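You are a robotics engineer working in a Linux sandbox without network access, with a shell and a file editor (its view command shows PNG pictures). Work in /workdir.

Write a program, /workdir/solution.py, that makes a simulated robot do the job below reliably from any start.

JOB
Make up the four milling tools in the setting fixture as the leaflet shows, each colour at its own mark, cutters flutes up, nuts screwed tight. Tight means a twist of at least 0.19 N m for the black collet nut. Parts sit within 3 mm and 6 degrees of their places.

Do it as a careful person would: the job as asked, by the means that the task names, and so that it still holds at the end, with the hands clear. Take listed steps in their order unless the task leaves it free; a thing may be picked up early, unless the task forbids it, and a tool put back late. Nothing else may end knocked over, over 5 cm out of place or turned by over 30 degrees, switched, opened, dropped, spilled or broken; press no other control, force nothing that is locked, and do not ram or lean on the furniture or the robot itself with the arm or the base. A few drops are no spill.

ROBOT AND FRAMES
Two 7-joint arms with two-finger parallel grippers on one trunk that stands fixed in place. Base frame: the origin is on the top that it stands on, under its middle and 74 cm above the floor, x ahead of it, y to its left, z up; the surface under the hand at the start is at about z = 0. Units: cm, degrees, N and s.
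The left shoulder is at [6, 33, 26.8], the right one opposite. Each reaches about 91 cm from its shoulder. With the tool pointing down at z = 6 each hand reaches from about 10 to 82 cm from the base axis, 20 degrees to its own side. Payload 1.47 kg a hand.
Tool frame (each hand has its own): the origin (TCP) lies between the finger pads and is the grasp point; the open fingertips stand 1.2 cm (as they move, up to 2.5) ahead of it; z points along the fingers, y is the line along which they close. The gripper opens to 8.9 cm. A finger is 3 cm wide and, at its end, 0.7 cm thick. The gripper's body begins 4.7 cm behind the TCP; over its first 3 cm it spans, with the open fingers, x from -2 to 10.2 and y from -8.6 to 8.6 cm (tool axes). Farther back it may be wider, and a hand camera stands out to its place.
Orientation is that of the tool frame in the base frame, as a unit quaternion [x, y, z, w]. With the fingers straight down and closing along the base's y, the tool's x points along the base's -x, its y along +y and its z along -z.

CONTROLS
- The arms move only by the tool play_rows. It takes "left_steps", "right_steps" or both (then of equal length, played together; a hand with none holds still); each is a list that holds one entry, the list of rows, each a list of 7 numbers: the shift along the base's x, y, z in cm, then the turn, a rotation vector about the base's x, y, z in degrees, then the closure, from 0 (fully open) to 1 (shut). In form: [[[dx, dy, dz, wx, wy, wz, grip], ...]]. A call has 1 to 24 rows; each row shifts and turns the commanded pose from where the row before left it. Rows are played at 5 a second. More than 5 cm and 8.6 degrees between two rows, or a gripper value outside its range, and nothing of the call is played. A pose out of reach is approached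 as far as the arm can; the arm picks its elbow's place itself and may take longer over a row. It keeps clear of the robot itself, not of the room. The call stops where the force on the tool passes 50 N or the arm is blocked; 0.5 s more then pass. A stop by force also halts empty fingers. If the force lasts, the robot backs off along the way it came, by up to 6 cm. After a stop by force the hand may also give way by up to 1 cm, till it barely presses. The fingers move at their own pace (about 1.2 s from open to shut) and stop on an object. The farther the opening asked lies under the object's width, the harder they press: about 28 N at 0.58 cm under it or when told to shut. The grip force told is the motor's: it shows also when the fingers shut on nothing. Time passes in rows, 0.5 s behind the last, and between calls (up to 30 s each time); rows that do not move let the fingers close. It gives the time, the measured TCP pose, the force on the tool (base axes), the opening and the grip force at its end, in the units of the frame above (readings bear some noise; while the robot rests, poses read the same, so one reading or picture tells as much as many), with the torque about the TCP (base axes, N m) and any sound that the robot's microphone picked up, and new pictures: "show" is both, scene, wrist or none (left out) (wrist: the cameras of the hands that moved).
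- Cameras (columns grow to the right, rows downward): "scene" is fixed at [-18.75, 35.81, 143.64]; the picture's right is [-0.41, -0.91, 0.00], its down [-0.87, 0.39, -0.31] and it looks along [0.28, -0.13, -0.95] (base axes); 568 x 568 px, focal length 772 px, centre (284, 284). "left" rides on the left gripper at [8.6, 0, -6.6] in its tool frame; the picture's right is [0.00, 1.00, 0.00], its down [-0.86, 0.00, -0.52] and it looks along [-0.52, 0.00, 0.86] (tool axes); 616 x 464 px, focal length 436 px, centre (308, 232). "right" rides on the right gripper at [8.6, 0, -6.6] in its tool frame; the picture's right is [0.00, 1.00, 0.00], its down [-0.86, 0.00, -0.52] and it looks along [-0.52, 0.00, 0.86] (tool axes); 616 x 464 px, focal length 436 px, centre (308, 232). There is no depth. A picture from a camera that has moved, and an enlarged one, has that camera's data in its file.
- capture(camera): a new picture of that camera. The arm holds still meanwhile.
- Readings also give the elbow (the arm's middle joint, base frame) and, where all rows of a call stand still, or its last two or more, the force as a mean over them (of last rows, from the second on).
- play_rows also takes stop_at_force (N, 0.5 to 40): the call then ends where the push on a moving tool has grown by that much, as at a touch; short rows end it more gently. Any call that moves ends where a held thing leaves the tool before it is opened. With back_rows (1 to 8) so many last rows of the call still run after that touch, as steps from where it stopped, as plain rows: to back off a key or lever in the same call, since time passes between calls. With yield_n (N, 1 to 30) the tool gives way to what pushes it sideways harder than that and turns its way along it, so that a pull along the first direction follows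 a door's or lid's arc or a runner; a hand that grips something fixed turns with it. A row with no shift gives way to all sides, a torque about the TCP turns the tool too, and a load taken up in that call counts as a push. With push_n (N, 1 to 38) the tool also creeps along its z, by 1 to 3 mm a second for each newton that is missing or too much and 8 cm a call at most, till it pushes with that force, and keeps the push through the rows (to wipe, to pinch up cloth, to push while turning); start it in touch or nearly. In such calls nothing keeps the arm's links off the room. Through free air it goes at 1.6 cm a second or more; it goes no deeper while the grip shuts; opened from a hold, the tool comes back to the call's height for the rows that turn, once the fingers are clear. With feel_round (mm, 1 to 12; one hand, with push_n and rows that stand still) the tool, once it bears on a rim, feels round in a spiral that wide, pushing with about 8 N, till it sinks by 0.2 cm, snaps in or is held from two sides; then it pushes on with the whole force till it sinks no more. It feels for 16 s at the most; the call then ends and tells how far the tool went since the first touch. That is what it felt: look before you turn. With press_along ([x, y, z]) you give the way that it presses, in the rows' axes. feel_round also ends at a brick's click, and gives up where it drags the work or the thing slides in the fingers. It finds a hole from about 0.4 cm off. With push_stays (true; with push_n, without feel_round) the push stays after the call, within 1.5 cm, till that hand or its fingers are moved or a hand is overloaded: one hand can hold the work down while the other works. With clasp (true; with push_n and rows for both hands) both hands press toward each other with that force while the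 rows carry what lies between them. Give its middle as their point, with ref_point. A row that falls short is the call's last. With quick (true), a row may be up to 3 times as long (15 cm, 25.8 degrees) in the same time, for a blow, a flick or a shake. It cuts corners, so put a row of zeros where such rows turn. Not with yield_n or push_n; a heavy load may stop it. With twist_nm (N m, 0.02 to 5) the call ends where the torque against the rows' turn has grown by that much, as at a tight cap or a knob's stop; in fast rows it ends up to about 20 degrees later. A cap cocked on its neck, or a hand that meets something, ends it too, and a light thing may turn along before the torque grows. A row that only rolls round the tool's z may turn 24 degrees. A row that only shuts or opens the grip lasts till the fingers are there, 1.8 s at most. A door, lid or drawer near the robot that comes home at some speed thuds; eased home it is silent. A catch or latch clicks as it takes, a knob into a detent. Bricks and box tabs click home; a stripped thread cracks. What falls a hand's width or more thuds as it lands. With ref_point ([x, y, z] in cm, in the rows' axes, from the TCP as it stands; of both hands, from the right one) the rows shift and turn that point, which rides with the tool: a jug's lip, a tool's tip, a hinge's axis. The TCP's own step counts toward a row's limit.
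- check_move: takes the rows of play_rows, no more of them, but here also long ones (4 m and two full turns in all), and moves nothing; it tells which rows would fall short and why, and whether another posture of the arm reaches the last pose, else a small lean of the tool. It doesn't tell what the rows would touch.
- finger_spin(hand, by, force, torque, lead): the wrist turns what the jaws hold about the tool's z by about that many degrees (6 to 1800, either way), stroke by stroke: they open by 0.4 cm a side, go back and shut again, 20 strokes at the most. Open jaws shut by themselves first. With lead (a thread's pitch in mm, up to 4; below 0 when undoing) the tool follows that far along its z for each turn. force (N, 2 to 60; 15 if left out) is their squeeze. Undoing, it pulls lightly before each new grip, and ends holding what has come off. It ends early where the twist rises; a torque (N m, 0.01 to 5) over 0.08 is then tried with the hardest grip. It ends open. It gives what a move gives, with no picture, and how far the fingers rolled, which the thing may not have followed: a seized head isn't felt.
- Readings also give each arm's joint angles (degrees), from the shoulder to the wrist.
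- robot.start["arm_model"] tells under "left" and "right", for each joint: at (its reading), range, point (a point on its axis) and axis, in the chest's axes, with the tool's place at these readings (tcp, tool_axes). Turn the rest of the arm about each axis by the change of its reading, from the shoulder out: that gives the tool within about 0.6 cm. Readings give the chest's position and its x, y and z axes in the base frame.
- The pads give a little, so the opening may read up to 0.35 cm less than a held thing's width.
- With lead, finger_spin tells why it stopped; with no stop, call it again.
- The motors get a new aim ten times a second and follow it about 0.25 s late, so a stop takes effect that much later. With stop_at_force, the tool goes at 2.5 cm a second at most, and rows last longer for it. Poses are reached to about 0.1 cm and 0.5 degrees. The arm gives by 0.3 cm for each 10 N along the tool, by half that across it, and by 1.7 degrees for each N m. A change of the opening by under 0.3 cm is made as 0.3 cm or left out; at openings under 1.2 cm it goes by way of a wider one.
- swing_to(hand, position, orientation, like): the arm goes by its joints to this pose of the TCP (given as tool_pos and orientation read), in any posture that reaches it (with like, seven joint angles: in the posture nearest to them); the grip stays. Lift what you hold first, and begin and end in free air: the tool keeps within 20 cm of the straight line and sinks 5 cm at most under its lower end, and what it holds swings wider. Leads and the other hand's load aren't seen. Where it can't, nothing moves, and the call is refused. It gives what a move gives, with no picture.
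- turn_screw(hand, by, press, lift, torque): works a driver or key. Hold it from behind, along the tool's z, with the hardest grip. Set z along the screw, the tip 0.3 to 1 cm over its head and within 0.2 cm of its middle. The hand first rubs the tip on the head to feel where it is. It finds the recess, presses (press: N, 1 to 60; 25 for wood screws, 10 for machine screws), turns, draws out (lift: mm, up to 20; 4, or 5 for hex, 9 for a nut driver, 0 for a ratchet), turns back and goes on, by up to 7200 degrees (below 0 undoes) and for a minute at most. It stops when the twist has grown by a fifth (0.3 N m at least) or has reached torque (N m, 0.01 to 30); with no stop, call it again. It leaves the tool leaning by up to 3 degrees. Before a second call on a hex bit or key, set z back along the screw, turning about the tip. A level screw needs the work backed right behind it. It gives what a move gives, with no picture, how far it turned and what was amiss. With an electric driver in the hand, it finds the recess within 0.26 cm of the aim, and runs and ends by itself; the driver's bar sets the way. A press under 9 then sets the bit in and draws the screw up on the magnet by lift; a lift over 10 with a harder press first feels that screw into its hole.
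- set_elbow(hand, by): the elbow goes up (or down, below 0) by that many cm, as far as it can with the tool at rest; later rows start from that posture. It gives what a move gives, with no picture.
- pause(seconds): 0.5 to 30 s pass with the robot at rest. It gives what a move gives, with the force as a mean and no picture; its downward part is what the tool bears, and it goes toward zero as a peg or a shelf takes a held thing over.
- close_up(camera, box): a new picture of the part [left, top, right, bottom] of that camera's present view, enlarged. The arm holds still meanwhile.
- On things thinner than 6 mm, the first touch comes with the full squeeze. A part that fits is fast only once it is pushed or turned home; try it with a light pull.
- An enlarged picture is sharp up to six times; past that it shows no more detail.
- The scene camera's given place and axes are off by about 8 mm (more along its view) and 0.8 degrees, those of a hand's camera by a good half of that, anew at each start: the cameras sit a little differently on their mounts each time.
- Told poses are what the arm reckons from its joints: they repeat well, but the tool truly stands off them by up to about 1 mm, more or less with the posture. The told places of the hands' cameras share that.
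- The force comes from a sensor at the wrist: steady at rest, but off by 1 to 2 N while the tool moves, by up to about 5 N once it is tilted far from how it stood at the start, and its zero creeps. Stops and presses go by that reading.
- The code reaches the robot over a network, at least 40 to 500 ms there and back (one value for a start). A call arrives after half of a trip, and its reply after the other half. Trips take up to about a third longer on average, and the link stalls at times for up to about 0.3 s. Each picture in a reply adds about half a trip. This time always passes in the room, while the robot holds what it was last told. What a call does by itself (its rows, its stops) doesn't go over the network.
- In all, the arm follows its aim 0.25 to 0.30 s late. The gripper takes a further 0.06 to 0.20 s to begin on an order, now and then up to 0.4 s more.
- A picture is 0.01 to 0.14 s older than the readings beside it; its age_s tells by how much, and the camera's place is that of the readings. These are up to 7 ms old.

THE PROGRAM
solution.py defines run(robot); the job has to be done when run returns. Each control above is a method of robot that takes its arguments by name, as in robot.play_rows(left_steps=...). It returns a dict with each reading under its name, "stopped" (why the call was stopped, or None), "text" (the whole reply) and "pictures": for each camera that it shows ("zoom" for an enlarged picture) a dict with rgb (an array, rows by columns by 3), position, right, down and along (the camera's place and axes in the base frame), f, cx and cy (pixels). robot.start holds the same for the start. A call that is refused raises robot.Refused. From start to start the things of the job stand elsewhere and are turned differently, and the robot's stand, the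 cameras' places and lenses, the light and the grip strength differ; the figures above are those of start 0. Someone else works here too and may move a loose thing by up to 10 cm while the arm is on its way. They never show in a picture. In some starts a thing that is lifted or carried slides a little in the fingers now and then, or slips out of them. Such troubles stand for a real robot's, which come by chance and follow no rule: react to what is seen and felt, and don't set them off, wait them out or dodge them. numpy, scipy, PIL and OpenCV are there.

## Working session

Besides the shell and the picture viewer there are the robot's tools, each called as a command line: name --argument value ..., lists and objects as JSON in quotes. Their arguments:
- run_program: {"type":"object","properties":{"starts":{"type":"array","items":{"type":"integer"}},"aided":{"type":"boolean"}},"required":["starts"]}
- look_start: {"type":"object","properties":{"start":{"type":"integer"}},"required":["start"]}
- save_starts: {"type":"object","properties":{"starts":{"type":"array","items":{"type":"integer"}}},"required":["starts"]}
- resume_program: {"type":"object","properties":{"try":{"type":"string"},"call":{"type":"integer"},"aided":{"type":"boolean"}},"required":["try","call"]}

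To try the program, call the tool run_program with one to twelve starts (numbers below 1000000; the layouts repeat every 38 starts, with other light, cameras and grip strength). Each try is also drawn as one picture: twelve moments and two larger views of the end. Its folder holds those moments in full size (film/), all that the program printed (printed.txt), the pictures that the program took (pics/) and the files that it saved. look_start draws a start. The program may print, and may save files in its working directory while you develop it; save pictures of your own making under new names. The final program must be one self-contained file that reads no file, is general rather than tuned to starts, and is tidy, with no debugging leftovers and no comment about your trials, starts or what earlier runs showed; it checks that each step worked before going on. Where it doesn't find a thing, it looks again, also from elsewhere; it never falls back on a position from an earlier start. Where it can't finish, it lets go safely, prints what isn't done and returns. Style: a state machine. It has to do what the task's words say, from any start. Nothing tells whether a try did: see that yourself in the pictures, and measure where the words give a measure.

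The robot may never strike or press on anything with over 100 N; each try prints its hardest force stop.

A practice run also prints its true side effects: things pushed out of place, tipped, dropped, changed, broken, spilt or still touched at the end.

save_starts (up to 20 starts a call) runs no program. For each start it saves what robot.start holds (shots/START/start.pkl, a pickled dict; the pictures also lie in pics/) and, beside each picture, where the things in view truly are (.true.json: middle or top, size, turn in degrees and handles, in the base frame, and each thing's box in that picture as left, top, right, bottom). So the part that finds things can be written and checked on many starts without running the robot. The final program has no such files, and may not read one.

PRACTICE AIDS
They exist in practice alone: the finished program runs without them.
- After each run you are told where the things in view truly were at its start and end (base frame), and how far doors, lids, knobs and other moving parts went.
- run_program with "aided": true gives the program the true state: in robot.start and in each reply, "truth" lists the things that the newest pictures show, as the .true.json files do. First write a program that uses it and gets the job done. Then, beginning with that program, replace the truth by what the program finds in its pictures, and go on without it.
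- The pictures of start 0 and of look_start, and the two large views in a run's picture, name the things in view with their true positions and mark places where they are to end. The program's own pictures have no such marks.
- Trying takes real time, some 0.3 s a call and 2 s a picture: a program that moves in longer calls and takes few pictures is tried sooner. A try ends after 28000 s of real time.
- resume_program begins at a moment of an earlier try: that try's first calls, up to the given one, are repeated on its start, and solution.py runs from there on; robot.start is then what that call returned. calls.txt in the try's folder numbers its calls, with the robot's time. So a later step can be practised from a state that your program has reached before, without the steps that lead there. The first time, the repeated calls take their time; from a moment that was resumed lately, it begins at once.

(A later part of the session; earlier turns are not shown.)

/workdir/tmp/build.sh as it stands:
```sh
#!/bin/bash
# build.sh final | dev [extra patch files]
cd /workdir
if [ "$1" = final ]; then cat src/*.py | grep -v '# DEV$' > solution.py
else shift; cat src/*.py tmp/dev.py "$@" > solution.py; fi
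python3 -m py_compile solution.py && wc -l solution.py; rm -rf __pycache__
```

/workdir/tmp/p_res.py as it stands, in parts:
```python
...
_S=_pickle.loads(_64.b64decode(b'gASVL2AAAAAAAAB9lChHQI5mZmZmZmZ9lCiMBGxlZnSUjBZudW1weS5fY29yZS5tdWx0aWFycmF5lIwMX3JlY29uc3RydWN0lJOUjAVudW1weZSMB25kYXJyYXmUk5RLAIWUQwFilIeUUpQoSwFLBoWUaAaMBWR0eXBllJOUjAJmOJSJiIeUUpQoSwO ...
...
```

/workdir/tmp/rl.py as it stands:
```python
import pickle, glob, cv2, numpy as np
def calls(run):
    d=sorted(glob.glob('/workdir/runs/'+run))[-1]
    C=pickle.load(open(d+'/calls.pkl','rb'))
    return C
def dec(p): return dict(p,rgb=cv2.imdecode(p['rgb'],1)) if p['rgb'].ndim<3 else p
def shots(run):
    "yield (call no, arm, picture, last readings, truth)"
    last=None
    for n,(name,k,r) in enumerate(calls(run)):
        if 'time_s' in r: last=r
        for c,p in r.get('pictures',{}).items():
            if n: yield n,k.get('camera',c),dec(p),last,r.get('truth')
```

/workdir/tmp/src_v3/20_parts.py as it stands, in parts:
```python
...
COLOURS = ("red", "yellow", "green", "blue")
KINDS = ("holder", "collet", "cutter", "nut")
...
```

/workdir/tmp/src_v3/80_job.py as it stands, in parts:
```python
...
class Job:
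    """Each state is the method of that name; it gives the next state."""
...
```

```bash
cd /workdir; cat > tmp/p_one.py <<'E'
_choose=Job.choose
def choose(s):
    t=_SPY.start['time_s']; ctx=_S[min(_S,key=lambda k:abs(k-t))][1]
    for st in product(KINDS,COLOURS):
        if st!=(ctx['kind'],ctx['colour']): s.tries[st]=99
    return _choose(s)
Job.choose=choose
E
cd tmp; python3 mkres.py 040_start295:399 040_start270:360 040_start275:384 040_start285:414 040_start270:731; cd ..; tmp/build.sh dev tmp/p_res.py tmp/p_one.py; head -3 runs/040_start295/calls.txt; grep -n "972.8\|^39[89]" runs/040_start295/calls.txt | cut -c1-120
```

```text
040_start295:399 972.8 cutter red ['search']
040_start270:360 842.3 cutter red ['recover']
040_start275:384 1080.8 cutter red ['recover']
040_start285:414 1081.4 cutter red ['search']
040_start270:731 1742.9 cutter yellow ['search']
2258 solution.py
1 1.4 s play_rows
2 5.9 s play_rows
3 7.0 s play_rows
398:398 971.5 s play_rows
399:399 972.8 s play_rows
```

resume_program --try "040_start295" --call 399 --aided true

```text
start 295: the program ran to its end; ended at 1194 s after 84 calls; force stops 0; side effects: tool holder green was dropped, not set down; tool collet blue was dropped, not set down; tool collet yellow was dropped, not set down; tool collet red was dropped, not set down; picture: runs/041_start295/film.png
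truly, at the start (base frame, cm): red tool holder middle [38.3, 48.9, 6.8], turned -36.0 degrees; red collet middle [32.0, -29.8, 2.3], turned -78.0 degrees; yellow tool holder middle [30.4, 44.6, 6.8], turned -101.0 degrees; yellow collet middle [34.3, -40.3, 2.3], turned -78.0 degrees; green tool holder middle [42.7, 41.0, 6.8], turned 9.0 degrees; green collet middle [30.8, -24.5, 2.3], turned -78.0 degrees; green milling cutter middle [51.6, -31.6, 4.8], turned -107.0 degrees; blue tool holder middle [34.8, 36.7, 6.8], turned -51.0 degrees; blue collet middle [33.1, -35.0, 2.3], turned -78.0 degrees; blue milling cutter middle [54.9, -21.2, 4.8], turned -107.0 degrees; black collet nut middle [16.4, -19.7, 1.3], turned 92.0 degrees; black collet nut middle [18.2, -26.1, 1.3], turned 105.0 degrees; black collet nut middle [22.8, -35.8, 1.3], turned 74.0 degrees; black collet nut middle [29.0, -47.2, 1.3], turned 100.0 degrees; holder stand middle [36.6, 42.8, 3.9], turned -61.0 degrees; leaflet middle [50.0, 7.3, 13.3], turned -94.0 degrees
truly, at the end (base frame, cm): red tool holder middle [29.0, 18.5, 6.8], turned -90.0 degrees; red collet middle [29.0, 18.5, 12.3], turned 59.0 degrees; red milling cutter middle [29.0, 18.5, 14.6], turned 54.0 degrees; yellow tool holder middle [29.0, 9.5, 6.8], turned 90.0 degrees; yellow collet middle [29.0, 9.5, 12.3], turned -15.0 degrees; green tool holder middle [29.0, 0.5, 6.8], turned 90.0 degrees; green collet middle [29.0, 0.5, 12.3], turned -49.0 degrees; green milling cutter middle [51.6, -31.5, 4.8], turned -108.0 degrees; blue tool holder middle [29.0, -8.5, 6.8], turned -90.0 degrees; blue collet middle [29.0, -8.4, 12.3], turned -44.0 degrees; blue milling cutter middle [54.9, -21.2, 4.8], turned -108.0 degrees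; black collet nut middle [16.4, -19.7, 1.3], turned 92.0 degrees; black collet nut middle [18.2, -26.1, 1.3], turned 105.0 degrees; black collet nut middle [22.8, -35.8, 1.3], turned 74.0 degrees; black collet nut middle [29.0, -47.2, 1.3], turned 100.0 degrees; holder stand middle [36.5, 42.8, 3.9], turned -61.0 degrees
Not done: yellow cutter not fitted, green cutter not fitted, blue cutter not fitted, red nut not fitted, yellow nut not fitted, green nut not fitted, blue nut nREAL 173 CPU 47
```

resume_program --try "040_start275" --call 384 --aided true

```text
start 275: the program ran to its end; ended at 1274 s after 74 calls; force stops 0; side effects: none; picture: runs/042_start275/film.png
truly, at the start (base frame, cm): red tool holder middle [41.3, 56.3, 6.8], turned -53.0 degrees; red collet middle [32.1, -22.2, 2.3], turned -86.0 degrees; yellow tool holder middle [32.5, 54.5, 6.8], turned -118.0 degrees; yellow collet middle [32.8, -33.0, 2.3], turned -86.0 degrees; yellow milling cutter middle [42.4, -20.1, 4.8], turned -87.0 degrees; green tool holder middle [43.1, 47.5, 6.8], turned -8.0 degrees; green collet middle [31.7, -16.8, 2.3], turned -86.0 degrees; green milling cutter middle [42.6, -25.5, 4.8], turned -87.0 degrees; blue tool holder middle [34.3, 45.7, 6.8], turned -68.0 degrees; blue collet middle [32.4, -27.6, 2.3], turned -86.0 degrees; blue milling cutter middle [42.1, -14.7, 4.8], turned -87.0 degrees; black collet nut middle [16.5, -11.4, 1.3], turned 111.0 degrees; black collet nut middle [23.9, -11.6, 1.3], turned 109.0 degrees; black collet nut middle [14.7, -23.0, 1.3], turned 82.0 degrees; black collet nut middle [21.3, -28.7, 1.3], turned 94.0 degrees; holder stand middle [37.8, 51.0, 3.9], turned -78.0 degrees
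truly, at the end (base frame, cm): red tool holder middle [29.0, 28.5, 6.8], turned -91.0 degrees; red collet middle [29.0, 28.5, 12.3], turned -28.0 degrees; red milling cutter middle [29.1, 28.5, 14.6], turned -41.0 degrees; yellow tool holder middle [29.0, 19.5, 6.8], turned -90.0 degrees; yellow collet middle [29.0, 19.5, 12.3], turned -30.0 degrees; yellow milling cutter middle [42.4, -20.1, 4.8], turned -87.0 degrees; green tool holder middle [29.0, 10.5, 6.8], turned 91.0 degrees; green collet middle [29.0, 10.6, 12.3], turned -59.0 degrees; green milling cutter middle [42.6, -25.5, 4.8], turned -87.0 degrees; blue tool holder middle [29.0, 1.5, 6.8], turned -90.0 degrees; blue collet middle [29.0, 1.5, 12.3], turned -74.0 degrees; blue milling cutter middle [42.1, -14.7, 4.8], turned -87.0 degrees; black collet nut middle [16.5, -11.4, 1.3], turned 111.0 degrees; black collet nut middle [23.9, -11.6, 1.3], turned 109.0 degrees; black collet nut middle [14.7, -23.0, 1.3], turned 82.0 degrees; black collet nut middle [21.3, -28.7, 1.3], turned 94.0 degrees
grasp: stopped in row 9 (left hand): the force on the tool changed by as much as was asked; the commanded pose now lies on the row's line, as far along as the tNot done: yellow cutter not fitted, green cutter not fitted, blue cutter not fitted, red nut not fitted, yellow nut not fitted, green nut not fitted, blue nut nREAL 161 CPU 16
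```

resume_program --try "040_start270" --call 360 --aided true

```text
start 270: the program ran to its end; ended at 1048 s after 108 calls; force stops 0; side effects: none; picture: runs/043_start270/film.png
truly, at the start (base frame, cm): red tool holder middle [32.2, 55.5, 6.8], turned -73.0 degrees; red collet middle [32.9, -16.5, 2.3], turned -82.0 degrees; red milling cutter middle [43.9, -27.8, 4.8], turned -91.0 degrees; yellow tool holder middle [23.3, 56.7, 6.8], turned -138.0 degrees; yellow collet middle [34.4, -27.2, 2.3], turned -82.0 degrees; yellow milling cutter middle [44.1, -17.0, 4.8], turned -91.0 degrees; green tool holder middle [31.0, 46.6, 6.8], turned -28.0 degrees; green collet middle [32.1, -11.2, 2.3], turned -82.0 degrees; green milling cutter middle [44.0, -22.4, 4.8], turned -91.0 degrees; blue tool holder middle [22.1, 47.8, 6.8], turned -88.0 degrees; blue collet middle [33.7, -21.9, 2.3], turned -82.0 degrees; blue milling cutter middle [44.2, -11.6, 4.8], turned -91.0 degrees; black collet nut middle [12.4, -4.0, 1.3], turned 79.0 degrees; black collet nut middle [18.4, -13.1, 1.3], turned 116.0 degrees; black collet nut middle [12.8, -20.7, 1.3], turned 79.0 degrees; black collet nut middle [22.5, -32.2, 1.3], turned 93.0 degrees
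truly, at the end (base frame, cm): red tool holder middle [29.0, 28.6, 6.8], turned -89.0 degrees; red collet middle [40.9, 8.3, 1.7], turned -107.0 degrees; red milling cutter middle [29.0, 28.5, 14.6], turned -113.0 degrees; yellow tool holder middle [29.0, 19.5, 6.8], turned -89.0 degrees; yellow collet middle [34.4, -27.2, 2.3], turned -82.0 degrees; yellow milling cutter middle [44.1, -17.0, 4.8], turned -91.0 degrees; green tool holder middle [51.4, 21.9, 2.1], turned -161.0 degrees; green collet middle [32.1, -11.2, 2.3], turned -82.0 degrees; green milling cutter middle [44.0, -22.4, 4.8], turned -91.0 degrees; blue tool holder middle [29.0, 1.5, 6.8], turned 90.0 degrees; blue collet middle [33.7, -21.9, 2.3], turned -82.0 degrees; blue milling cutter middle [44.2, -11.6, 4.8], turned -91.0 degrees; black collet nut middle [12.4, -4.0, 1.3], turned 79.0 degrees; black collet nut middle [18.4, -13.1, 1.3], turned 116.0 degrees; black collet nut middle [12.8, -20.7, 1.3], turned 79.0 degrees; black collet nut middle [22.5, -32.2, 1.3], turned 93.0 degrees
grasp: the fingers did not close on the red cutter
Not done: yellow cutter not fitted, green cutter not fitted, blue cutter not fitted, red nut not fitted, yellow nut not fitted, green nut not fitted, blue nut nREAL 175 CPU 23
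```

```bash
cd /workdir; python3 tmp/sm.py '04[123]_*' 500; for d in runs/04[123]_*; do awk '/plan |truth|^[a-z]/{print;next} /STATE/{g=/GRASP/;next} g&&/#/' $d/log.txt | sed 's/ Tz [^ ]*//; s/ j [^ ]*//' | cut -c1-130; done
```

```text
== 041_start295
0 rcut i pr-0.1
#84; swings; 2; Not done: yellow cutter not fitted, green cutter not fitted, blue cutter not fitted, red nut not fitted, yello
== 042_start275
0 rcut #35 !grasp: the force on the tool changed by as (43,21,0 t90) L10 h6.0 w0.6 p-20>70 i pr-0.1
#74; swings; 1; Not done: yellow cutter not fitted, green cutter not fitted, blue cutter not fitted, red nut not fitted, yello
== 043_start270
0 rcut #59 !grasp: the fingers did not close on  (49,29,0 t90) L7 h6.0 w0.6 p10>-80 i pr0.0
#108; swings; 0; Not done: yellow cutter not fitted, green cutter not fitted, blue cutter not fitted, red nut not fitted, yello
 plan red cutter [36.22  1.29  0.3 ] 90 0.0 left cost 35.1 hold 4.0 w 8.0 [-161.   40.    0.] [-90.  40.   0.] [ 41. -21.   0.]  A
  #33 19 l 1066.2 34.87,5.03,2.43 yp -160.5,39.9 F 0.5,-0.9,0.6 w 8.89 0.1
  #34 1 l 1067.4 34.76,5.05,2.24 yp -160.6,39.9 F 0.8,-0.7,0.6 w 8.89 0.0
  #35 9 l 1069.3 34.8,5.08,1.93 yp -160.5,39.9 F 0.8,-0.7,1.1 w 8.89 0.1 stopped in row 6 (left hand): the force on the tool chang
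  #36 1 l 1070.2 34.79,5.06,2.24 yp -160.5,39.9 F 0.5,-0.8,0.4 w 8.89 0.1
  #37 1 l 1072.1 34.79,5.06,2.24 yp -160.5,39.9 F 0.6,-0.8,0.7 w 8.02 22.3
  #38 17 l 1076.2 39.99,6.8,8.29 yp -160.9,40.3 F 0.3,-0.8,0 w 8.02 22.5
 plan red cutter [ 45.41 -21.38   0.3 ] 90 0.0 left cost 7.3 hold 6.0 w 0.6 [ 0. 10.  0.] [ 43. -80.   0.] None  
  #65 10 l 1149.9 39.43,-21.43,2.93 yp 0.4,10.1 F 0.4,-1.3,0.5 w 1.29 0.1
  #66 1 l 1151.1 39.32,-21.44,2.84 yp -0.1,10.1 F 0.5,-1.1,0.2 w 1.29 0.0
  #67 7 l 1152.5 39.33,-21.4,2.73 yp -0.1,10.1 F 1,-1.2,1.1 w 1.29 0.0 stopped in row 4 (left hand): the force on the tool changed
  #68 1 l 1153.4 39.32,-21.4,2.74 yp -0.1,10.1 F 0.8,-1.1,1 w 1.29 0.0
  #69 1 l 1154.7 39.33,-21.41,2.73 yp -0.1,9.6 F 0.3,-1.3,0.2 w 0.61 21.9
  #70 4 l 1156.2 39.43,-21.4,4.38 yp 0.3,10.0 F 0.6,-0.9,-0.2 w 0.61 22.5
 plan red cutter [42.97 16.6   0.3 ] 90 0.0 left cost 9.2 hold 6.0 w 0.6 [-86.  10.   0.] [ 34. -80.   0.] None  
  #35 10 l 1172.1 42.59,22.66,3.41 yp -86.4,10.3 F 0.2,0.9,-0.2 w 1.33 0.1 stopped in row 9 (left hand): the force on the tool cha
grasp: stopped in row 9 (left hand): the force on the tool changed by as much as was asked; the commanded pose now lies on the row
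  #36 capture scene 
 truth red milling cutter [42.7, 20.6, 0.3] 4.0 90
 plan red cutter [42.99 16.63  0.3 ] 90 0.0 left cost 10.3 hold 6.0 w 0.6 [ 94. -20.   0.] [49. 70.  0.] None  
  #53 10 l 1220.3 42.62,22.63,3.17 yp 93.7,-19.9 F 0.3,1,-0.7 w 1.27 0.0
  #54 1 l 1221.8 42.62,22.6,2.95 yp 93.7,-19.9 F 0,0.7,-0.5 w 1.27 0.0
  #55 7 l 1223.2 42.64,22.62,2.9 yp 93.7,-19.9 F 0,1.1,-0.4 w 1.27 0.6 stopped in row 2 (left hand): the force on the tool changed
  #56 1 l 1224.3 42.63,22.62,2.9 yp 93.7,-19.9 F -0.1,0.9,-0.4 w 1.27 0.1
  #57 1 l 1226.0 42.63,22.62,2.9 yp 93.7,-19.9 F -0.1,1.1,-0.5 w 0.6 27.1
  #58 4 l 1227.6 42.65,22.66,4.45 yp 93.4,-20.4 F -0.2,1.3,-0.6 w 0.6 26.9
 plan red cutter [35.13 16.41  0.3 ] 90 0.0 left cost 24.8 hold 4.0 w 8.0 [ 11. -30.   0.] [ 90. -30.   0.] [43. 36.  0.]  ASLANT
  #33 19 l 903.5 34.23,20.34,2.41 yp 10.6,-30.0 F -1.7,0.1,-0.5 w 8.87 0.1
  #34 1 l 904.5 34.33,20.31,2.18 yp 11.2,-29.9 F -1.6,0.2,-0.1 w 8.87 0.1
  #35 10 l 906.4 34.33,20.3,1.85 yp 11.1,-29.9 F -2,0.5,1.3 w 8.87 0.1 stopped in row 7 (left hand): the force on the tool changed
  #36 1 l 907.2 34.28,20.29,2.16 yp 11.1,-29.9 F -1.7,0.2,-0.3 w 8.87 0.0
  #37 1 l 909.0 34.29,20.3,2.18 yp 10.8,-29.9 F -1.5,-0.2,0 w 8.01 27.3
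  #38 17 l 913.0 38.35,21.07,9.06 yp 10.8,-30.3 F -1.9,-0.1,-1 w 8.01 27.3
 plan red cutter [48.03 35.55  0.3 ] 90 0.0 left cost 7.3 hold 6.0 w 0.6 [0. 0. 0.] [-11. -90.   0.] None  
  #55 10 l 948.5 41.98,35.55,2.76 yp 0.0,0.1 F 0.1,0.1,-0.1 w 1.28 0.1
  #56 1 l 949.4 42.09,35.55,2.57 yp 0.1,0.1 F -0.2,0,-0.2 w 1.28 0.0
  #57 6 l 950.6 42.09,35.56,2.56 yp 0.0,0.1 F -0.4,-0.2,0.4 w 1.28 0.1 stopped in row 3 (left hand): the force on the tool changed
  #58 1 l 951.5 42.09,35.56,2.56 yp 0.1,0.1 F -0.2,-0.1,0.1 w 1.28 0.0
  #59 1 l 952.6 42.08,35.56,2.56 yp 0.0,0.1 F -0.3,0.2,0.1 w 0.0 22.7
grasp: the fingers did not close on the red cutter
  #60 capture scene 
 truth red milling cutter [49.4, 29.2, 0.3] -90.0 90
 plan red cutter [53.38 29.25  0.3 ] 90 0.0 left cost 7.2 hold 6.0 w 0.6 [ 1. 10.  0.] [-11. -80.   0.] None  
  #90 10 l 1005.6 47.42,29.08,2.98 yp 0.6,9.9 F 0.5,0.4,-0.2 w 1.24 0.1
  #91 1 l 1006.6 47.32,29.12,2.76 yp 0.6,9.9 F 0.4,0,0.5 w 1.24 0.1
  #92 6 l 1007.7 47.34,29.14,2.76 yp 0.6,9.9 F 0.9,0.2,0.2 w 1.24 0.1 stopped in row 2 (left hand): the force on the tool changed 
  #93 1 l 1008.5 47.33,29.13,2.76 yp 0.6,9.9 F 0.5,0.3,0.2 w 1.24 0.7
  #94 1 l 1009.7 47.33,29.17,2.76 yp 0.2,9.8 F 0.7,0.2,0.1 w 0.59 27.4
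  #95 4 l 1011.1 47.35,29.14,4.37 yp 0.8,9.8 F 0.4,-0.1,-0.3 w 0.59 27.5
```

```bash
cd /workdir; df -h . | tail -1; du -sh runs; tmp/build.sh dev
```

```text
/dev/vda        252G   12G   70G  15% /
9.9G	runs
2239 solution.py
```

run_program --starts '[304,305,306,307,308,309,310,311,313,314,316,318]' --aided true

```text
start 304: the program ran to its end; ended at 942 s after 408 calls; force stops 0; side effects: none; picture: runs/044_start304/film.png
truly, at the start (base frame, cm): red tool holder middle [30.1, 55.5, 6.8], turned -43.0 degrees; red collet middle [33.1, -22.3, 2.3], turned -92.0 degrees; red milling cutter middle [44.6, -30.8, 4.8], turned -76.0 degrees; yellow tool holder middle [21.7, 52.2, 6.8], turned -108.0 degrees; yellow collet middle [32.8, -33.1, 2.3], turned -92.0 degrees; yellow milling cutter middle [42.0, -20.3, 4.8], turned -76.0 degrees; green tool holder middle [33.4, 47.1, 6.8], turned 2.0 degrees; green collet middle [33.3, -16.9, 2.3], turned -92.0 degrees; green milling cutter middle [43.3, -25.5, 4.8], turned -76.0 degrees; blue tool holder middle [25.0, 43.8, 6.8], turned -58.0 degrees; blue collet middle [32.9, -27.7, 2.3], turned -92.0 degrees; blue milling cutter middle [40.7, -15.1, 4.8], turned -76.0 degrees; black collet nut middle [22.0, -14.3, 1.3], turned 121.0 degrees; holder stand middle [27.6, 49.6, 3.9], turned -68.0 degrees; leaflet middle [52.8, 22.6, 13.3], turned -99.0 degrees; cutter block middle [42.6, -22.9, 1.4], turned -76.0 degrees
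truly, at the end (base frame, cm): red tool holder middle [29.0, 28.5, 6.8], turned -91.0 degrees; red collet middle [29.0, 28.5, 12.3], turned -38.0 degrees; red milling cutter middle [29.0, 28.4, 14.6], turned -10.0 degrees; yellow tool holder middle [29.0, 19.5, 6.8], turned 89.0 degrees; yellow collet middle [29.0, 19.5, 12.3], turned -27.0 degrees; yellow milling cutter middle [29.0, 19.5, 14.6], turned -51.0 degrees; green tool holder middle [29.0, 10.5, 6.8], turned -91.0 degrees; green collet middle [29.0, 10.5, 12.3], turned -61.0 degrees; green milling cutter middle [29.0, 10.5, 14.6], turned -26.0 degrees; blue tool holder middle [29.0, 1.5, 6.8], turned -91.0 degrees; blue collet middle [29.0, 1.4, 12.3], turned -85.0 degrees; blue milling cutter middle [29.0, 1.4, 14.6], turned -48.0 degrees; black collet nut middle [29.0, 28.5, 13.0], turned 176.0 degrees; black collet nut middle [29.0, 19.5, 13.0], turned 154.0 degrees; black collet nut middle [29.0, 10.5, 13.0], turned 134.0 degrees; holder stand middle [27.5, 49.6, 3.9], turned -68.0 degrees
All four tools are made up.
REAL 945 CPU 29

start 305: the program ran to its end; ended at 1141 s after 467 calls; force stops 0; side effects: none; picture: runs/044_start305/film.png
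truly, at the start (base frame, cm): red tool holder middle [40.1, 56.4, 6.8], turned -33.0 degrees; red collet middle [33.3, -21.9, 2.3], turned -101.0 degrees; yellow tool holder middle [32.5, 51.7, 6.8], turned -98.0 degrees; yellow collet middle [31.3, -32.5, 2.3], turned -101.0 degrees; yellow milling cutter middle [46.6, -15.8, 4.8], turned -99.0 degrees; green tool holder middle [44.9, 48.8, 6.8], turned 12.0 degrees; green collet middle [34.3, -16.6, 2.3], turned -101.0 degrees; green milling cutter middle [45.7, -21.1, 4.8], turned -99.0 degrees; blue tool holder middle [37.2, 44.0, 6.8], turned -48.0 degrees; blue collet middle [32.3, -27.2, 2.3], turned -101.0 degrees; blue milling cutter middle [47.4, -10.5, 4.8], turned -99.0 degrees; black collet nut middle [13.5, 2.8, 1.3], turned 59.0 degrees; black collet nut middle [12.3, -11.0, 1.3], turned 83.0 degrees; black collet nut middle [14.1, -17.7, 1.3], turned 77.0 degrees; black collet nut middle [20.3, -33.1, 1.3], turned 55.0 degrees; holder stand middle [38.7, 50.2, 3.9], turned -58.0 degrees
truly, at the end (base frame, cm): red tool holder middle [29.0, 28.5, 6.8], turned -91.0 degrees; red milling cutter middle [29.0, 28.6, 14.6], turned -54.0 degrees; yellow tool holder middle [29.0, 19.5, 6.8], turned 89.0 degrees; yellow milling cutter middle [29.0, 19.6, 14.6], turned -82.0 degrees; green milling cutter middle [28.9, 10.4, 14.6], turned -55.0 degrees; black collet nut middle [29.0, 28.5, 13.0], turned 122.0 degrees; black collet nut middle [29.0, 19.5, 13.0], turned 72.0 degrees; black collet nut middle [29.0, 10.5, 13.0], turned 42.0 degrees; black collet nut middle [29.0, 1.5, 13.0], turned 49.0 degrees; holder stand middle [38.7, 50.2, 3.9], turned -58.0 degrees
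carry: the black nut has left the fingers
All four tools are made up.
REAL 1111 CPU 41

start 306: the program ran to its end; ended at 1271 s after 484 calls; force stops 0; side effects: none; picture: runs/044_start306/film.png
truly, at the start (base frame, cm): red tool holder middle [39.5, 49.1, 6.8], turned -90.0 degrees; red collet middle [29.8, -18.3, 2.3], turned -91.0 degrees; red milling cutter middle [46.1, -29.1, 4.8], turned -80.0 degrees; yellow tool holder middle [31.3, 52.9, 6.8], turned -155.0 degrees; yellow collet middle [29.7, -29.1, 2.3], turned -91.0 degrees; yellow milling cutter middle [44.2, -18.5, 4.8], turned -80.0 degrees; green tool holder middle [35.7, 41.0, 6.8], turned -45.0 degrees; green collet middle [29.8, -12.9, 2.3], turned -91.0 degrees; green milling cutter middle [45.1, -23.8, 4.8], turned -80.0 degrees; blue tool holder middle [27.5, 44.8, 6.8], turned -105.0 degrees; blue collet middle [29.7, -23.7, 2.3], turned -91.0 degrees; blue milling cutter middle [43.2, -13.2, 4.8], turned -80.0 degrees; black collet nut middle [23.8, -36.6, 1.3], turned 124.0 degrees; holder stand middle [33.5, 46.9, 3.9], turned -115.0 degrees; leaflet middle [59.3, 16.4, 13.3], turned -88.0 degrees; cutter block middle [44.6, -21.2, 1.4], turned -80.0 degrees
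truly, at the end (base frame, cm): red tool holder middle [29.0, 28.5, 6.8], turned -91.0 degrees; red collet middle [29.0, 28.5, 12.3], turned -38.0 degrees; red milling cutter middle [29.0, 28.5, 14.6], turned -16.0 degrees; yellow tool holder middle [29.0, 19.5, 6.8], turned 89.0 degrees; yellow collet middle [29.0, 19.5, 12.3], turned -55.0 degrees; yellow milling cutter middle [29.0, 19.4, 14.6], turned -59.0 degrees; green tool holder middle [29.0, 10.5, 6.8], turned -91.0 degrees; green collet middle [29.0, 10.5, 12.3], turned -75.0 degrees; green milling cutter middle [29.0, 10.5, 14.6], turned -33.0 degrees; blue tool holder middle [29.0, 1.5, 6.8], turned 89.0 degrees; blue collet middle [29.0, 1.5, 12.3], turned -77.0 degrees; blue milling cutter middle [29.0, 1.5, 14.6], turned -51.0 degrees; black collet nut middle [29.0, 28.5, 13.0], turned 177.0 degrees; black collet nut middle [29.0, 1.5, 13.0], turned -61.0 degrees; black collet nut middle [29.0, 19.5, 13.0], turned -40.0 degrees; black collet nut middle [29.0, 10.5, 13.0], turned -153.0 degrees
carry: the black nut has left the fingers
release: the black nut is not seen in its place
All four tools are made up.
REAL 1218 CPU 56

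start 307: the program ran to its end; ended at 961 s after 412 calls; force stops 0; side effects: none; picture: runs/044_start307/film.png
truly, at the start (base frame, cm): red collet middle [33.3, -38.4, 2.3], turned -98.0 degrees; red milling cutter middle [46.8, -48.3, 4.8], turned -81.0 degrees; yellow tool holder middle [19.8, 35.3, 6.8], turned -112.0 degrees; yellow collet middle [31.7, -49.1, 2.3], turned -98.0 degrees; yellow milling cutter middle [45.1, -37.6, 4.8], turned -81.0 degrees; green tool holder middle [31.1, 29.4, 6.8], turned -2.0 degrees; green collet middle [34.1, -33.1, 2.3], turned -98.0 degrees; green milling cutter middle [45.9, -43.0, 4.8], turned -81.0 degrees; blue tool holder middle [22.5, 26.7, 6.8], turned -62.0 degrees; blue collet middle [32.5, -43.7, 2.3], turned -98.0 degrees; blue milling cutter middle [44.2, -32.3, 4.8], turned -81.0 degrees; black collet nut middle [17.6, -29.5, 1.3], turned 118.0 degrees; black collet nut middle [19.4, -38.0, 1.3], turned 93.0 degrees; black collet nut middle [18.5, -44.6, 1.3], turned 77.0 degrees; black collet nut middle [18.1, -51.4, 1.3], turned 65.0 degrees; leaflet middle [58.6, 3.5, 13.3], turned -91.0 degrees
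truly, at the end (base frame, cm): red tool holder middle [29.0, 8.5, 6.8], turned -91.0 degrees; red milling cutter middle [29.0, 8.5, 14.6], turned -1.0 degrees; yellow tool holder middle [29.0, -0.5, 6.8], turned 89.0 degrees; yellow collet middle [29.0, -0.4, 12.3], turned -10.0 degrees; yellow milling cutter middle [29.0, -0.5, 14.6], turned -21.0 degrees; green tool holder middle [29.0, -9.5, 6.8], turned -91.0 degrees; green milling cutter middle [29.0, -9.5, 14.6], turned -22.0 degrees; blue tool holder middle [29.0, -18.5, 6.8], turned -91.0 degrees; blue milling cutter middle [29.0, -18.5, 14.6], turned -50.0 degrees; black collet nut middle [29.0, -18.5, 13.0], turned 125.0 degrees; black collet nut middle [29.0, 8.5, 13.0], turned 167.0 degrees; black collet nut middle [29.0, -0.5, 13.0], turned 158.0 degrees; black collet nut middle [29.0, -9.5, 13.0], turned 170.0 degrees
All four tools are made up.
REAL 979 CPU 40

start 308: the program ran to its end; ended at 933 s after 420 calls; force stops 0; side effects: none; picture: runs/044_start308/film.png
truly, at the start (base frame, cm): red tool holder middle [32.2, 55.5, 6.8], turned -73.0 degrees; red collet middle [32.9, -16.5, 2.3], turned -82.0 degrees; red milling cutter middle [43.9, -27.8, 4.8], turned -91.0 degrees; yellow tool holder middle [23.3, 56.7, 6.8], turned -138.0 degrees; yellow collet middle [34.4, -27.2, 2.3], turned -82.0 degrees; yellow milling cutter middle [44.1, -17.0, 4.8], turned -91.0 degrees; green tool holder middle [31.0, 46.6, 6.8], turned -28.0 degrees; green collet middle [32.1, -11.2, 2.3], turned -82.0 degrees; green milling cutter middle [44.0, -22.4, 4.8], turned -91.0 degrees; blue tool holder middle [22.1, 47.8, 6.8], turned -88.0 degrees; blue collet middle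 [33.7, -21.9, 2.3], turned -82.0 degrees; blue milling cutter middle [44.2, -11.6, 4.8], turned -91.0 degrees; black collet nut middle [12.4, -4.0, 1.3], turned 79.0 degrees; black collet nut middle [18.4, -13.1, 1.3], turned 116.0 degrees; black collet nut middle [12.8, -20.7, 1.3], turned 79.0 degrees; black collet nut middle [22.5, -32.2, 1.3], turned 93.0 degrees
truly, at the end (base frame, cm): red tool holder middle [29.0, 28.5, 6.8], turned -91.0 degrees; red collet middle [29.0, 28.6, 12.3], turned -30.0 degrees; red milling cutter middle [29.0, 28.6, 14.6], turned -31.0 degrees; yellow tool holder middle [29.0, 19.5, 6.8], turned 89.0 degrees; yellow collet middle [29.0, 19.5, 12.3], turned -50.0 degrees; yellow milling cutter middle [28.9, 19.6, 14.6], turned -70.0 degrees; green tool holder middle [29.0, 10.6, 6.8], turned -91.0 degrees; green collet middle [29.0, 10.6, 12.3], turned -63.0 degrees; green milling cutter middle [29.1, 10.6, 14.6], turned -46.0 degrees; blue tool holder middle [29.0, 1.5, 6.8], turned 89.0 degrees; blue milling cutter middle [29.0, 1.5, 14.6], turned -96.0 degrees; black collet nut middle [29.0, 28.5, 13.0], turned 80.0 degrees; black collet nut middle [29.0, 19.5, 13.0], turned 160.0 degrees; black collet nut middle [29.0, 10.6, 13.0], turned 75.0 degrees; black collet nut middle [29.0, 1.5, 13.0], turned 149.0 degrees; holder stand middle [27.1, 51.6, 3.9], turned -98.0 degrees
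All four tools are made up.
REAL 948 CPU 29

start 309: the program ran to its end; ended at 990 s after 416 calls; force stops 0; side effects: none; picture: runs/044_start309/film.png
truly, at the start (base frame, cm): red tool holder middle [27.6, 43.9, 6.8], turned -56.0 degrees; red collet middle [31.4, -28.9, 2.3], turned -88.0 degrees; red milling cutter middle [41.3, -30.7, 4.8], turned -96.0 degrees; yellow collet middle [31.8, -39.7, 2.3], turned -88.0 degrees; yellow milling cutter middle [42.5, -20.0, 4.8], turned -96.0 degrees; green tool holder middle [29.1, 35.0, 6.8], turned -11.0 degrees; green collet middle [31.2, -23.6, 2.3], turned -88.0 degrees; green milling cutter middle [41.9, -25.4, 4.8], turned -96.0 degrees; blue tool holder middle [20.2, 33.5, 6.8], turned -71.0 degrees; blue collet middle [31.6, -34.3, 2.3], turned -88.0 degrees; blue milling cutter middle [43.1, -14.6, 4.8], turned -96.0 degrees; black collet nut middle [11.8, -20.0, 1.3], turned 52.0 degrees; black collet nut middle [21.3, -17.8, 1.3], turned 57.0 degrees; black collet nut middle [21.9, -31.0, 1.3], turned 57.0 degrees; black collet nut middle [18.4, -39.3, 1.3], turned 54.0 degrees; leaflet middle [50.8, 15.8, 13.3], turned -82.0 degrees
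truly, at the end (base frame, cm): red tool holder middle [29.0, 18.5, 6.8], turned -91.0 degrees; red collet middle [29.0, 18.6, 12.3], turned -54.0 degrees; red milling cutter middle [29.0, 18.6, 14.6], turned -35.0 degrees; yellow tool holder middle [29.0, 9.5, 6.8], turned 89.0 degrees; yellow collet middle [29.0, 9.5, 12.3], turned -14.0 degrees; yellow milling cutter middle [29.0, 9.5, 14.6], turned -56.0 degrees; green tool holder middle [29.0, 0.5, 6.8], turned -91.0 degrees; green collet middle [29.0, 0.5, 12.3], turned -80.0 degrees; green milling cutter middle [29.0, 0.5, 14.6], turned -55.0 degrees; blue tool holder middle [29.0, -8.5, 6.8], turned -91.0 degrees; blue collet middle [29.0, -8.5, 12.3], turned -39.0 degrees; blue milling cutter middle [29.0, -8.5, 14.6], turned -106.0 degrees; black collet nut middle [29.0, 9.5, 13.0], turned 96.0 degrees; black collet nut middle [29.0, 18.5, 13.0], turned 125.0 degrees; black collet nut middle [29.0, 0.5, 13.0], turned 103.0 degrees; black collet nut middle [29.0, -8.5, 13.0], turned 115.0 degrees
All four tools are made up.
REAL 968 CPU 31

start 310: the program ran to its end; ended at 989 s after 430 calls; force stops 0; side effects: none; picture: runs/044_start310/film.png
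truly, at the start (base frame, cm): red tool holder middle [45.6, 47.8, 6.8], turned -48.0 degrees; red collet middle [32.6, -26.0, 2.3], turned -93.0 degrees; red milling cutter middle [44.2, -39.5, 4.8], turned -97.0 degrees; yellow tool holder middle [37.0, 45.1, 6.8], turned -113.0 degrees; yellow collet middle [32.0, -36.8, 2.3], turned -93.0 degrees; yellow milling cutter middle [45.5, -28.7, 4.8], turned -97.0 degrees; green tool holder middle [48.3, 39.2, 6.8], turned -3.0 degrees; green collet middle [33.0, -20.6, 2.3], turned -93.0 degrees; green milling cutter middle [44.8, -34.1, 4.8], turned -97.0 degrees; blue tool holder middle [39.7, 36.5, 6.8], turned -63.0 degrees; blue collet middle [32.3, -31.4, 2.3], turned -93.0 degrees; blue milling cutter middle [46.1, -23.4, 4.8], turned -97.0 degrees; black collet nut middle [25.2, -25.5, 1.3], turned 81.0 degrees; black collet nut middle [17.3, -25.1, 1.3], turned 65.0 degrees; black collet nut middle [18.1, -33.2, 1.3], turned 71.0 degrees; leaflet middle [53.9, 7.6, 13.3], turned -91.0 degrees
truly, at the end (base frame, cm): red tool holder middle [29.0, 18.5, 6.8], turned -91.0 degrees; red collet middle [29.0, 18.6, 12.3], turned -60.0 degrees; red milling cutter middle [28.9, 18.6, 14.6], turned -21.0 degrees; yellow tool holder middle [29.0, 9.5, 6.8], turned 89.0 degrees; yellow collet middle [29.0, 9.5, 12.3], turned -28.0 degrees; yellow milling cutter middle [29.0, 9.5, 14.6], turned -41.0 degrees; green tool holder middle [29.0, 0.5, 6.8], turned -91.0 degrees; green collet middle [29.0, 0.5, 12.3], turned -89.0 degrees; green milling cutter middle [29.0, 0.5, 14.6], turned -41.0 degrees; blue tool holder middle [29.0, -8.4, 6.8], turned -91.0 degrees; blue milling cutter middle [29.0, -8.5, 14.6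], turned -65.0 degrees; black collet nut middle [29.0, 18.5, 13.0], turned 94.0 degrees; black collet nut middle [29.0, 9.5, 13.0], turned 122.0 degrees; black collet nut middle [29.0, 0.5, 13.0], turned 39.0 degrees; black collet nut middle [29.0, -8.4, 13.0], turned 46.0 degrees; holder stand middle [42.6, 42.1, 3.9], turned -73.0 degrees
All four tools are made up.
REAL 991 CPU 29

start 311: the program ran to its end; ended at 979 s after 389 calls; force stops 0; side effects: none; picture: runs/044_start311/film.png
truly, at the start (base frame, cm): red tool holder middle [35.5, 37.2, 6.8], turned -46.0 degrees; red collet middle [32.7, -42.4, 2.3], turned -85.0 degrees; yellow tool holder middle [27.0, 34.2, 6.8], turned -111.0 degrees; yellow collet middle [33.7, -53.2, 2.3], turned -85.0 degrees; yellow milling cutter middle [44.4, -39.2, 4.8], turned -94.0 degrees; green tool holder middle [38.4, 28.6, 6.8], turned -1.0 degrees; green collet middle [32.3, -37.0, 2.3], turned -85.0 degrees; green milling cutter middle [44.0, -44.6, 4.8], turned -94.0 degrees; blue tool holder middle [29.9, 25.7, 6.8], turned -61.0 degrees; blue collet middle [33.2, -47.8, 2.3], turned -85.0 degrees; blue milling cutter middle [44.8, -33.8, 4.8], turned -94.0 degrees; black collet nut middle [16.2, -20.3, 1.3], turned 59.0 degrees; black collet nut middle [15.7, -38.5, 1.3], turned 85.0 degrees; black collet nut middle [22.9, -36.3, 1.3], turned 127.0 degrees; leaflet middle [55.2, -4.3, 13.3], turned -83.0 degrees; holder stand middle [32.7, 31.4, 3.9], turned -71.0 degrees
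truly, at the end (base frame, cm): red tool holder middle [29.0, 8.5, 6.8], turned -91.0 degrees; red collet middle [29.0, 8.4, 12.3], turned -3.0 degrees; red milling cutter middle [29.1, 8.4, 14.6], turned -9.0 degrees; yellow tool holder middle [29.0, -0.5, 6.8], turned 89.0 degrees; yellow collet middle [29.0, -0.5, 12.3], turned 4.0 degrees; yellow milling cutter middle [29.0, -0.5, 14.6], turned -31.0 degrees; green tool holder middle [29.0, -9.5, 6.8], turned -91.0 degrees; green milling cutter middle [29.1, -9.5, 14.6], turned -32.0 degrees; blue tool holder middle [29.0, -18.4, 6.8], turned -91.0 degrees; blue milling cutter middle [29.0, -18.5, 14.6], turned -62.0 degrees; black collet nut middle [29.0, 8.5, 13.0], turned 43.0 degrees; black collet nut middle [29.0, -9.5, 13.0], turned -170.0 degrees; black collet nut middle [29.0, -0.5, 13.0], turned -165.0 degrees; black collet nut middle [29.0, -18.4, 13.0], turned 166.0 degrees; collet block middle [33.0, -45.1, 0.9], turned -85.0 degrees
All four tools are made up.
REAL 952 CPU 29

start 313: the program ran to its end; ended at 1014 s after 410 calls; force stops 0; side effects: none; picture: runs/044_start313/film.png
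truly, at the start (base frame, cm): red tool holder middle [41.3, 56.3, 6.8], turned -53.0 degrees; red collet middle [32.1, -22.2, 2.3], turned -86.0 degrees; red milling cutter middle [42.9, -30.9, 4.8], turned -87.0 degrees; yellow tool holder middle [32.5, 54.5, 6.8], turned -118.0 degrees; yellow collet middle [32.8, -33.0, 2.3], turned -86.0 degrees; yellow milling cutter middle [42.4, -20.1, 4.8], turned -87.0 degrees; green tool holder middle [43.1, 47.5, 6.8], turned -8.0 degrees; green collet middle [31.7, -16.8, 2.3], turned -86.0 degrees; green milling cutter middle [42.6, -25.5, 4.8], turned -87.0 degrees; blue tool holder middle [34.3, 45.7, 6.8], turned -68.0 degrees; blue collet middle [32.4, -27.6, 2.3], turned -86.0 degrees; blue milling cutter middle [42.1, -14.7, 4.8], turned -87.0 degrees; black collet nut middle [23.9, -11.6, 1.3], turned 109.0 degrees; black collet nut middle [14.7, -23.0, 1.3], turned 82.0 degrees; black collet nut middle [21.3, -28.7, 1.3], turned 94.0 degrees; leaflet middle [53.1, 11.9, 13.3], turned -88.0 degrees
truly, at the end (base frame, cm): red tool holder middle [29.0, 28.5, 6.8], turned -91.0 degrees; red collet middle [29.1, 28.5, 12.3], turned -34.0 degrees; red milling cutter middle [29.1, 28.5, 14.6], turned -23.0 degrees; yellow tool holder middle [29.0, 19.5, 6.8], turned 89.0 degrees; yellow collet middle [29.0, 19.5, 12.3], turned -23.0 degrees; yellow milling cutter middle [29.0, 19.4, 14.6], turned -41.0 degrees; green tool holder middle [29.0, 10.5, 6.8], turned -91.0 degrees; green collet middle [29.0, 10.5, 12.3], turned -58.0 degrees; green milling cutter middle [29.0, 10.6, 14.6], turned -38.0 degrees; blue tool holder middle [29.0, 1.5, 6.8], turned -91.0 degrees; black collet nut middle [29.0, 19.5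, 13.0], turned 148.0 degrees; black collet nut middle [29.0, 28.5, 13.0], turned 158.0 degrees; black collet nut middle [29.0, 10.5, 13.0], turned 79.0 degrees; holder stand middle [37.8, 51.0, 3.9], turned -78.0 degrees
All four tools are made up.
REAL 987 CPU 29

start 314: the program ran to its end; ended at 1250 s after 448 calls; force stops 0; side effects: none; picture: runs/044_start314/film.png
truly, at the start (base frame, cm): red tool holder middle [37.2, -41.8, 6.8], turned 130.0 degrees; red collet middle [33.4, 37.7, 2.3], turned 95.0 degrees; red milling cutter middle [22.7, 45.7, 4.8], turned 74.0 degrees; yellow tool holder middle [45.9, -39.5, 6.8], turned 65.0 degrees; yellow collet middle [32.6, 48.4, 2.3], turned 95.0 degrees; yellow milling cutter middle [19.7, 35.3, 4.8], turned 74.0 degrees; green tool holder middle [34.9, -33.1, 6.8], turned 175.0 degrees; green collet middle [33.8, 32.3, 2.3], turned 95.0 degrees; green milling cutter middle [21.2, 40.5, 4.8], turned 74.0 degrees; blue tool holder middle [43.6, -30.8, 6.8], turned 115.0 degrees; blue collet middle [33.0, 43.1, 2.3], turned 95.0 degrees; blue milling cutter middle [18.2, 30.1, 4.8], turned 74.0 degrees; black collet nut middle [50.1, 12.4, 1.3], turned -115.0 degrees; black collet nut middle [48.1, 21.6, 1.3], turned -72.0 degrees; black collet nut middle [43.3, 28.0, 1.3], turned -89.0 degrees; black collet nut middle [49.9, 43.6, 1.3], turned -91.0 degrees
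truly, at the end (base frame, cm): red tool holder middle [36.0, -13.5, 6.8], turned -91.0 degrees; red milling cutter middle [35.9, -13.5, 14.6], turned -19.0 degrees; yellow tool holder middle [36.0, -4.5, 6.8], turned 89.0 degrees; yellow milling cutter middle [36.0, -4.5, 14.6], turned 5.0 degrees; green tool holder middle [36.0, 4.5, 6.8], turned -91.0 degrees; green collet middle [36.0, 4.5, 12.3], turned 52.0 degrees; green milling cutter middle [36.0, 4.5, 14.6], turned 10.0 degrees; blue tool holder middle [36.0, 13.5, 6.8], turned -91.0 degrees; blue collet middle [36.0, 13.5, 12.3], turned 41.0 degrees; blue milling cutter middle [36.0, 13.5, 14.6], turned 53.0 degrees; black collet nut middle [36.0, -13.5, 13.0], turned -166.0 degrees; black collet nut middle [36.0, -4.5, 13.0], turned -110.0 degrees; black collet nut middle [36.0, 4.5, 13.0], turned -142.0 degrees; black collet nut middle [36.0, 13.5, 13.0], turned -131.0 degrees
grasp: the blue holder has left the fingers
All four tools are made up.
REAL 1175 CPU 45

start 316: the program ran to its end; ended at 998 s after 421 calls; force stops 0; side effects: none; picture: runs/044_start316/film.png
truly, at the start (base frame, cm): red tool holder middle [25.6, 55.3, 6.8], turned -33.0 degrees; red collet middle [32.3, -19.3, 2.3], turned -101.0 degrees; red milling cutter middle [45.0, -19.3, 4.8], turned -81.0 degrees; yellow tool holder middle [18.0, 50.6, 6.8], turned -98.0 degrees; yellow collet middle [30.2, -29.9, 2.3], turned -101.0 degrees; yellow milling cutter middle [43.4, -8.6, 4.8], turned -81.0 degrees; green tool holder middle [30.4, 47.7, 6.8], turned 12.0 degrees; green collet middle [33.3, -14.0, 2.3], turned -101.0 degrees; green milling cutter middle [44.2, -14.0, 4.8], turned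 -81.0 degrees; blue tool holder middle [22.7, 42.9, 6.8], turned -48.0 degrees; blue collet middle [31.2, -24.6, 2.3], turned -101.0 degrees; blue milling cutter middle [42.5, -3.3, 4.8], turned -81.0 degrees; black collet nut middle [11.2, -7.5, 1.3], turned 64.0 degrees; black collet nut middle [20.1, -8.4, 1.3], turned 63.0 degrees; black collet nut middle [11.3, -20.4, 1.3], turned 80.0 degrees; black collet nut middle [16.7, -27.2, 1.3], turned 104.0 degrees
truly, at the end (base frame, cm): red tool holder middle [29.0, 28.5, 6.8], turned -91.0 degrees; red collet middle [29.0, 28.5, 12.3], turned -51.0 degrees; red milling cutter middle [29.0, 28.5, 14.6], turned -42.0 degrees; yellow tool holder middle [29.0, 19.5, 6.8], turned 89.0 degrees; yellow collet middle [28.9, 19.5, 12.3], turned -64.0 degrees; yellow milling cutter middle [28.9, 19.5, 14.6], turned -66.0 degrees; green tool holder middle [29.0, 10.5, 6.8], turned -91.0 degrees; green collet middle [28.9, 10.5, 12.3], turned -88.0 degrees; green milling cutter middle [28.9, 10.5, 14.6], turned -76.0 degrees; blue tool holder middle [29.0, 1.5, 6.8], turned -91.0 degrees; blue collet middle [28.9, 1.5, 12.3], turned -91.0 degrees; blue milling cutter middle [28.9, 1.5, 14.6], turned -93.0 degrees; black collet nut middle [29.0, 19.5, 13.0], turned 46.0 degrees; black collet nut middle [29.0, 28.5, 13.0], turned 122.0 degrees; black collet nut middle [29.0, 10.5, 13.0], turned 76.0 degrees; black collet nut middle [29.0, 1.5, 13.0], turned -73.0 degrees
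All four tools are made up.
REAL 1019 CPU 37

start 318: the program ran to its end; ended at 987 s after 412 calls; force stops 0; side effects: none; picture: runs/044_start318/film.png
truly, at the start (base frame, cm): red tool holder middle [25.5, 52.9, 6.8], turned -49.0 degrees; red collet middle [32.4, -15.3, 2.3], turned -91.0 degrees; red milling cutter middle [45.0, -31.2, 4.8], turned -78.0 degrees; yellow tool holder middle [16.9, 50.5, 6.8], turned -114.0 degrees; yellow collet middle [32.2, -26.1, 2.3], turned -91.0 degrees; yellow milling cutter middle [42.8, -20.6, 4.8], turned -78.0 degrees; green tool holder middle [28.0, 44.2, 6.8], turned -4.0 degrees; green collet middle [32.5, -9.9, 2.3], turned -91.0 degrees; green milling cutter middle [43.9, -25.9, 4.8], turned -78.0 degrees; blue collet middle [32.3, -20.7, 2.3], turned -91.0 degrees; blue milling cutter middle [41.8, -15.3, 4.8], turned -78.0 degrees; black collet nut middle [13.0, 3.2, 1.3], turned 118.0 degrees; black collet nut middle [12.7, -17.3, 1.3], turned 57.0 degrees; black collet nut middle [22.5, -17.6, 1.3], turned 94.0 degrees; black collet nut middle [32.1, -36.2, 1.3], turned 82.0 degrees; holder stand middle [22.4, 47.4, 3.9], turned -74.0 degrees
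truly, at the end (base frame, cm): red tool holder middle [29.0, 28.5, 6.8], turned -91.0 degrees; red collet middle [29.0, 28.5, 12.3], turned -42.0 degrees; red milling cutter middle [29.0, 28.5, 14.6], turned -13.0 degrees; yellow tool holder middle [29.0, 19.5, 6.8], turned 89.0 degrees; yellow collet middle [29.0, 19.5, 12.3], turned -51.0 degrees; yellow milling cutter middle [29.0, 19.5, 14.6], turned -56.0 degrees; green tool holder middle [29.0, 10.5, 6.8], turned -91.0 degrees; green milling cutter middle [29.0, 10.5, 14.6], turned -28.0 degrees; blue tool holder middle [29.0, 1.5, 6.8], turned 89.0 degrees; blue milling cutter middle [29.0, 1.5, 14.6], turned -81.0 degrees; black collet nut middle [29.0, 28.5, 13.0], turned -177.0 degrees; black collet nut middle [29.0, 10.5, 13.0], turned 55.0 degrees; black collet nut middle [29.0, 19.5, 13.0], turned 116.0 degrees; black collet nut middle [29.0, 1.5, 13.0], turned 147.0 degrees; holder stand middle [22.4, 47.3, 3.9], turned -74.0 degrees
All four tools are made up.
REAL 963 CPU 30
```

```bash
cd /workdir; python3 tmp/sm.py '044_*' 300
```

```text
== 044_start304
#408; swings; 3
== 044_start305
#160 rcut i pr0.0
#196 gcut pr3.2 i pr-0.1
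#282 ynut #291 !carry: has left the fingers R0 h1.3 w4.2 p0>0 pr0.6
#467; swings; 2
== 044_start306
#258 ynut #269 !carry: has left the fingers R4 h1.3 w4.2 p-30>-30 pr0.0
#333 gnut i pr0.0
#382 bnut i pr0.1 #436 !release: is not seen in its place
#484; swings; 3
== 044_start307
#92 bhol i pr0.0
#412; swings; 3
== 044_start308
#420; swings; 2
== 044_start309
#416; swings; 4
== 044_start310
#430; swings; 5
== 044_start311
#389; swings; 2
== 044_start313
#410; swings; 4
== 044_start314
#89 bhol #97 !grasp: has left the fingers (44,-31,7 t0) R0 h9.5 w3.6 p0>0 pr-0.0
#176 bcol i pr0.0
#448; swings; 4
== 044_start316
#85 bhol i pr0.7
#352 bnut i pr0.1
#421; swings; 1
== 044_start318
#412; swings; 4
```

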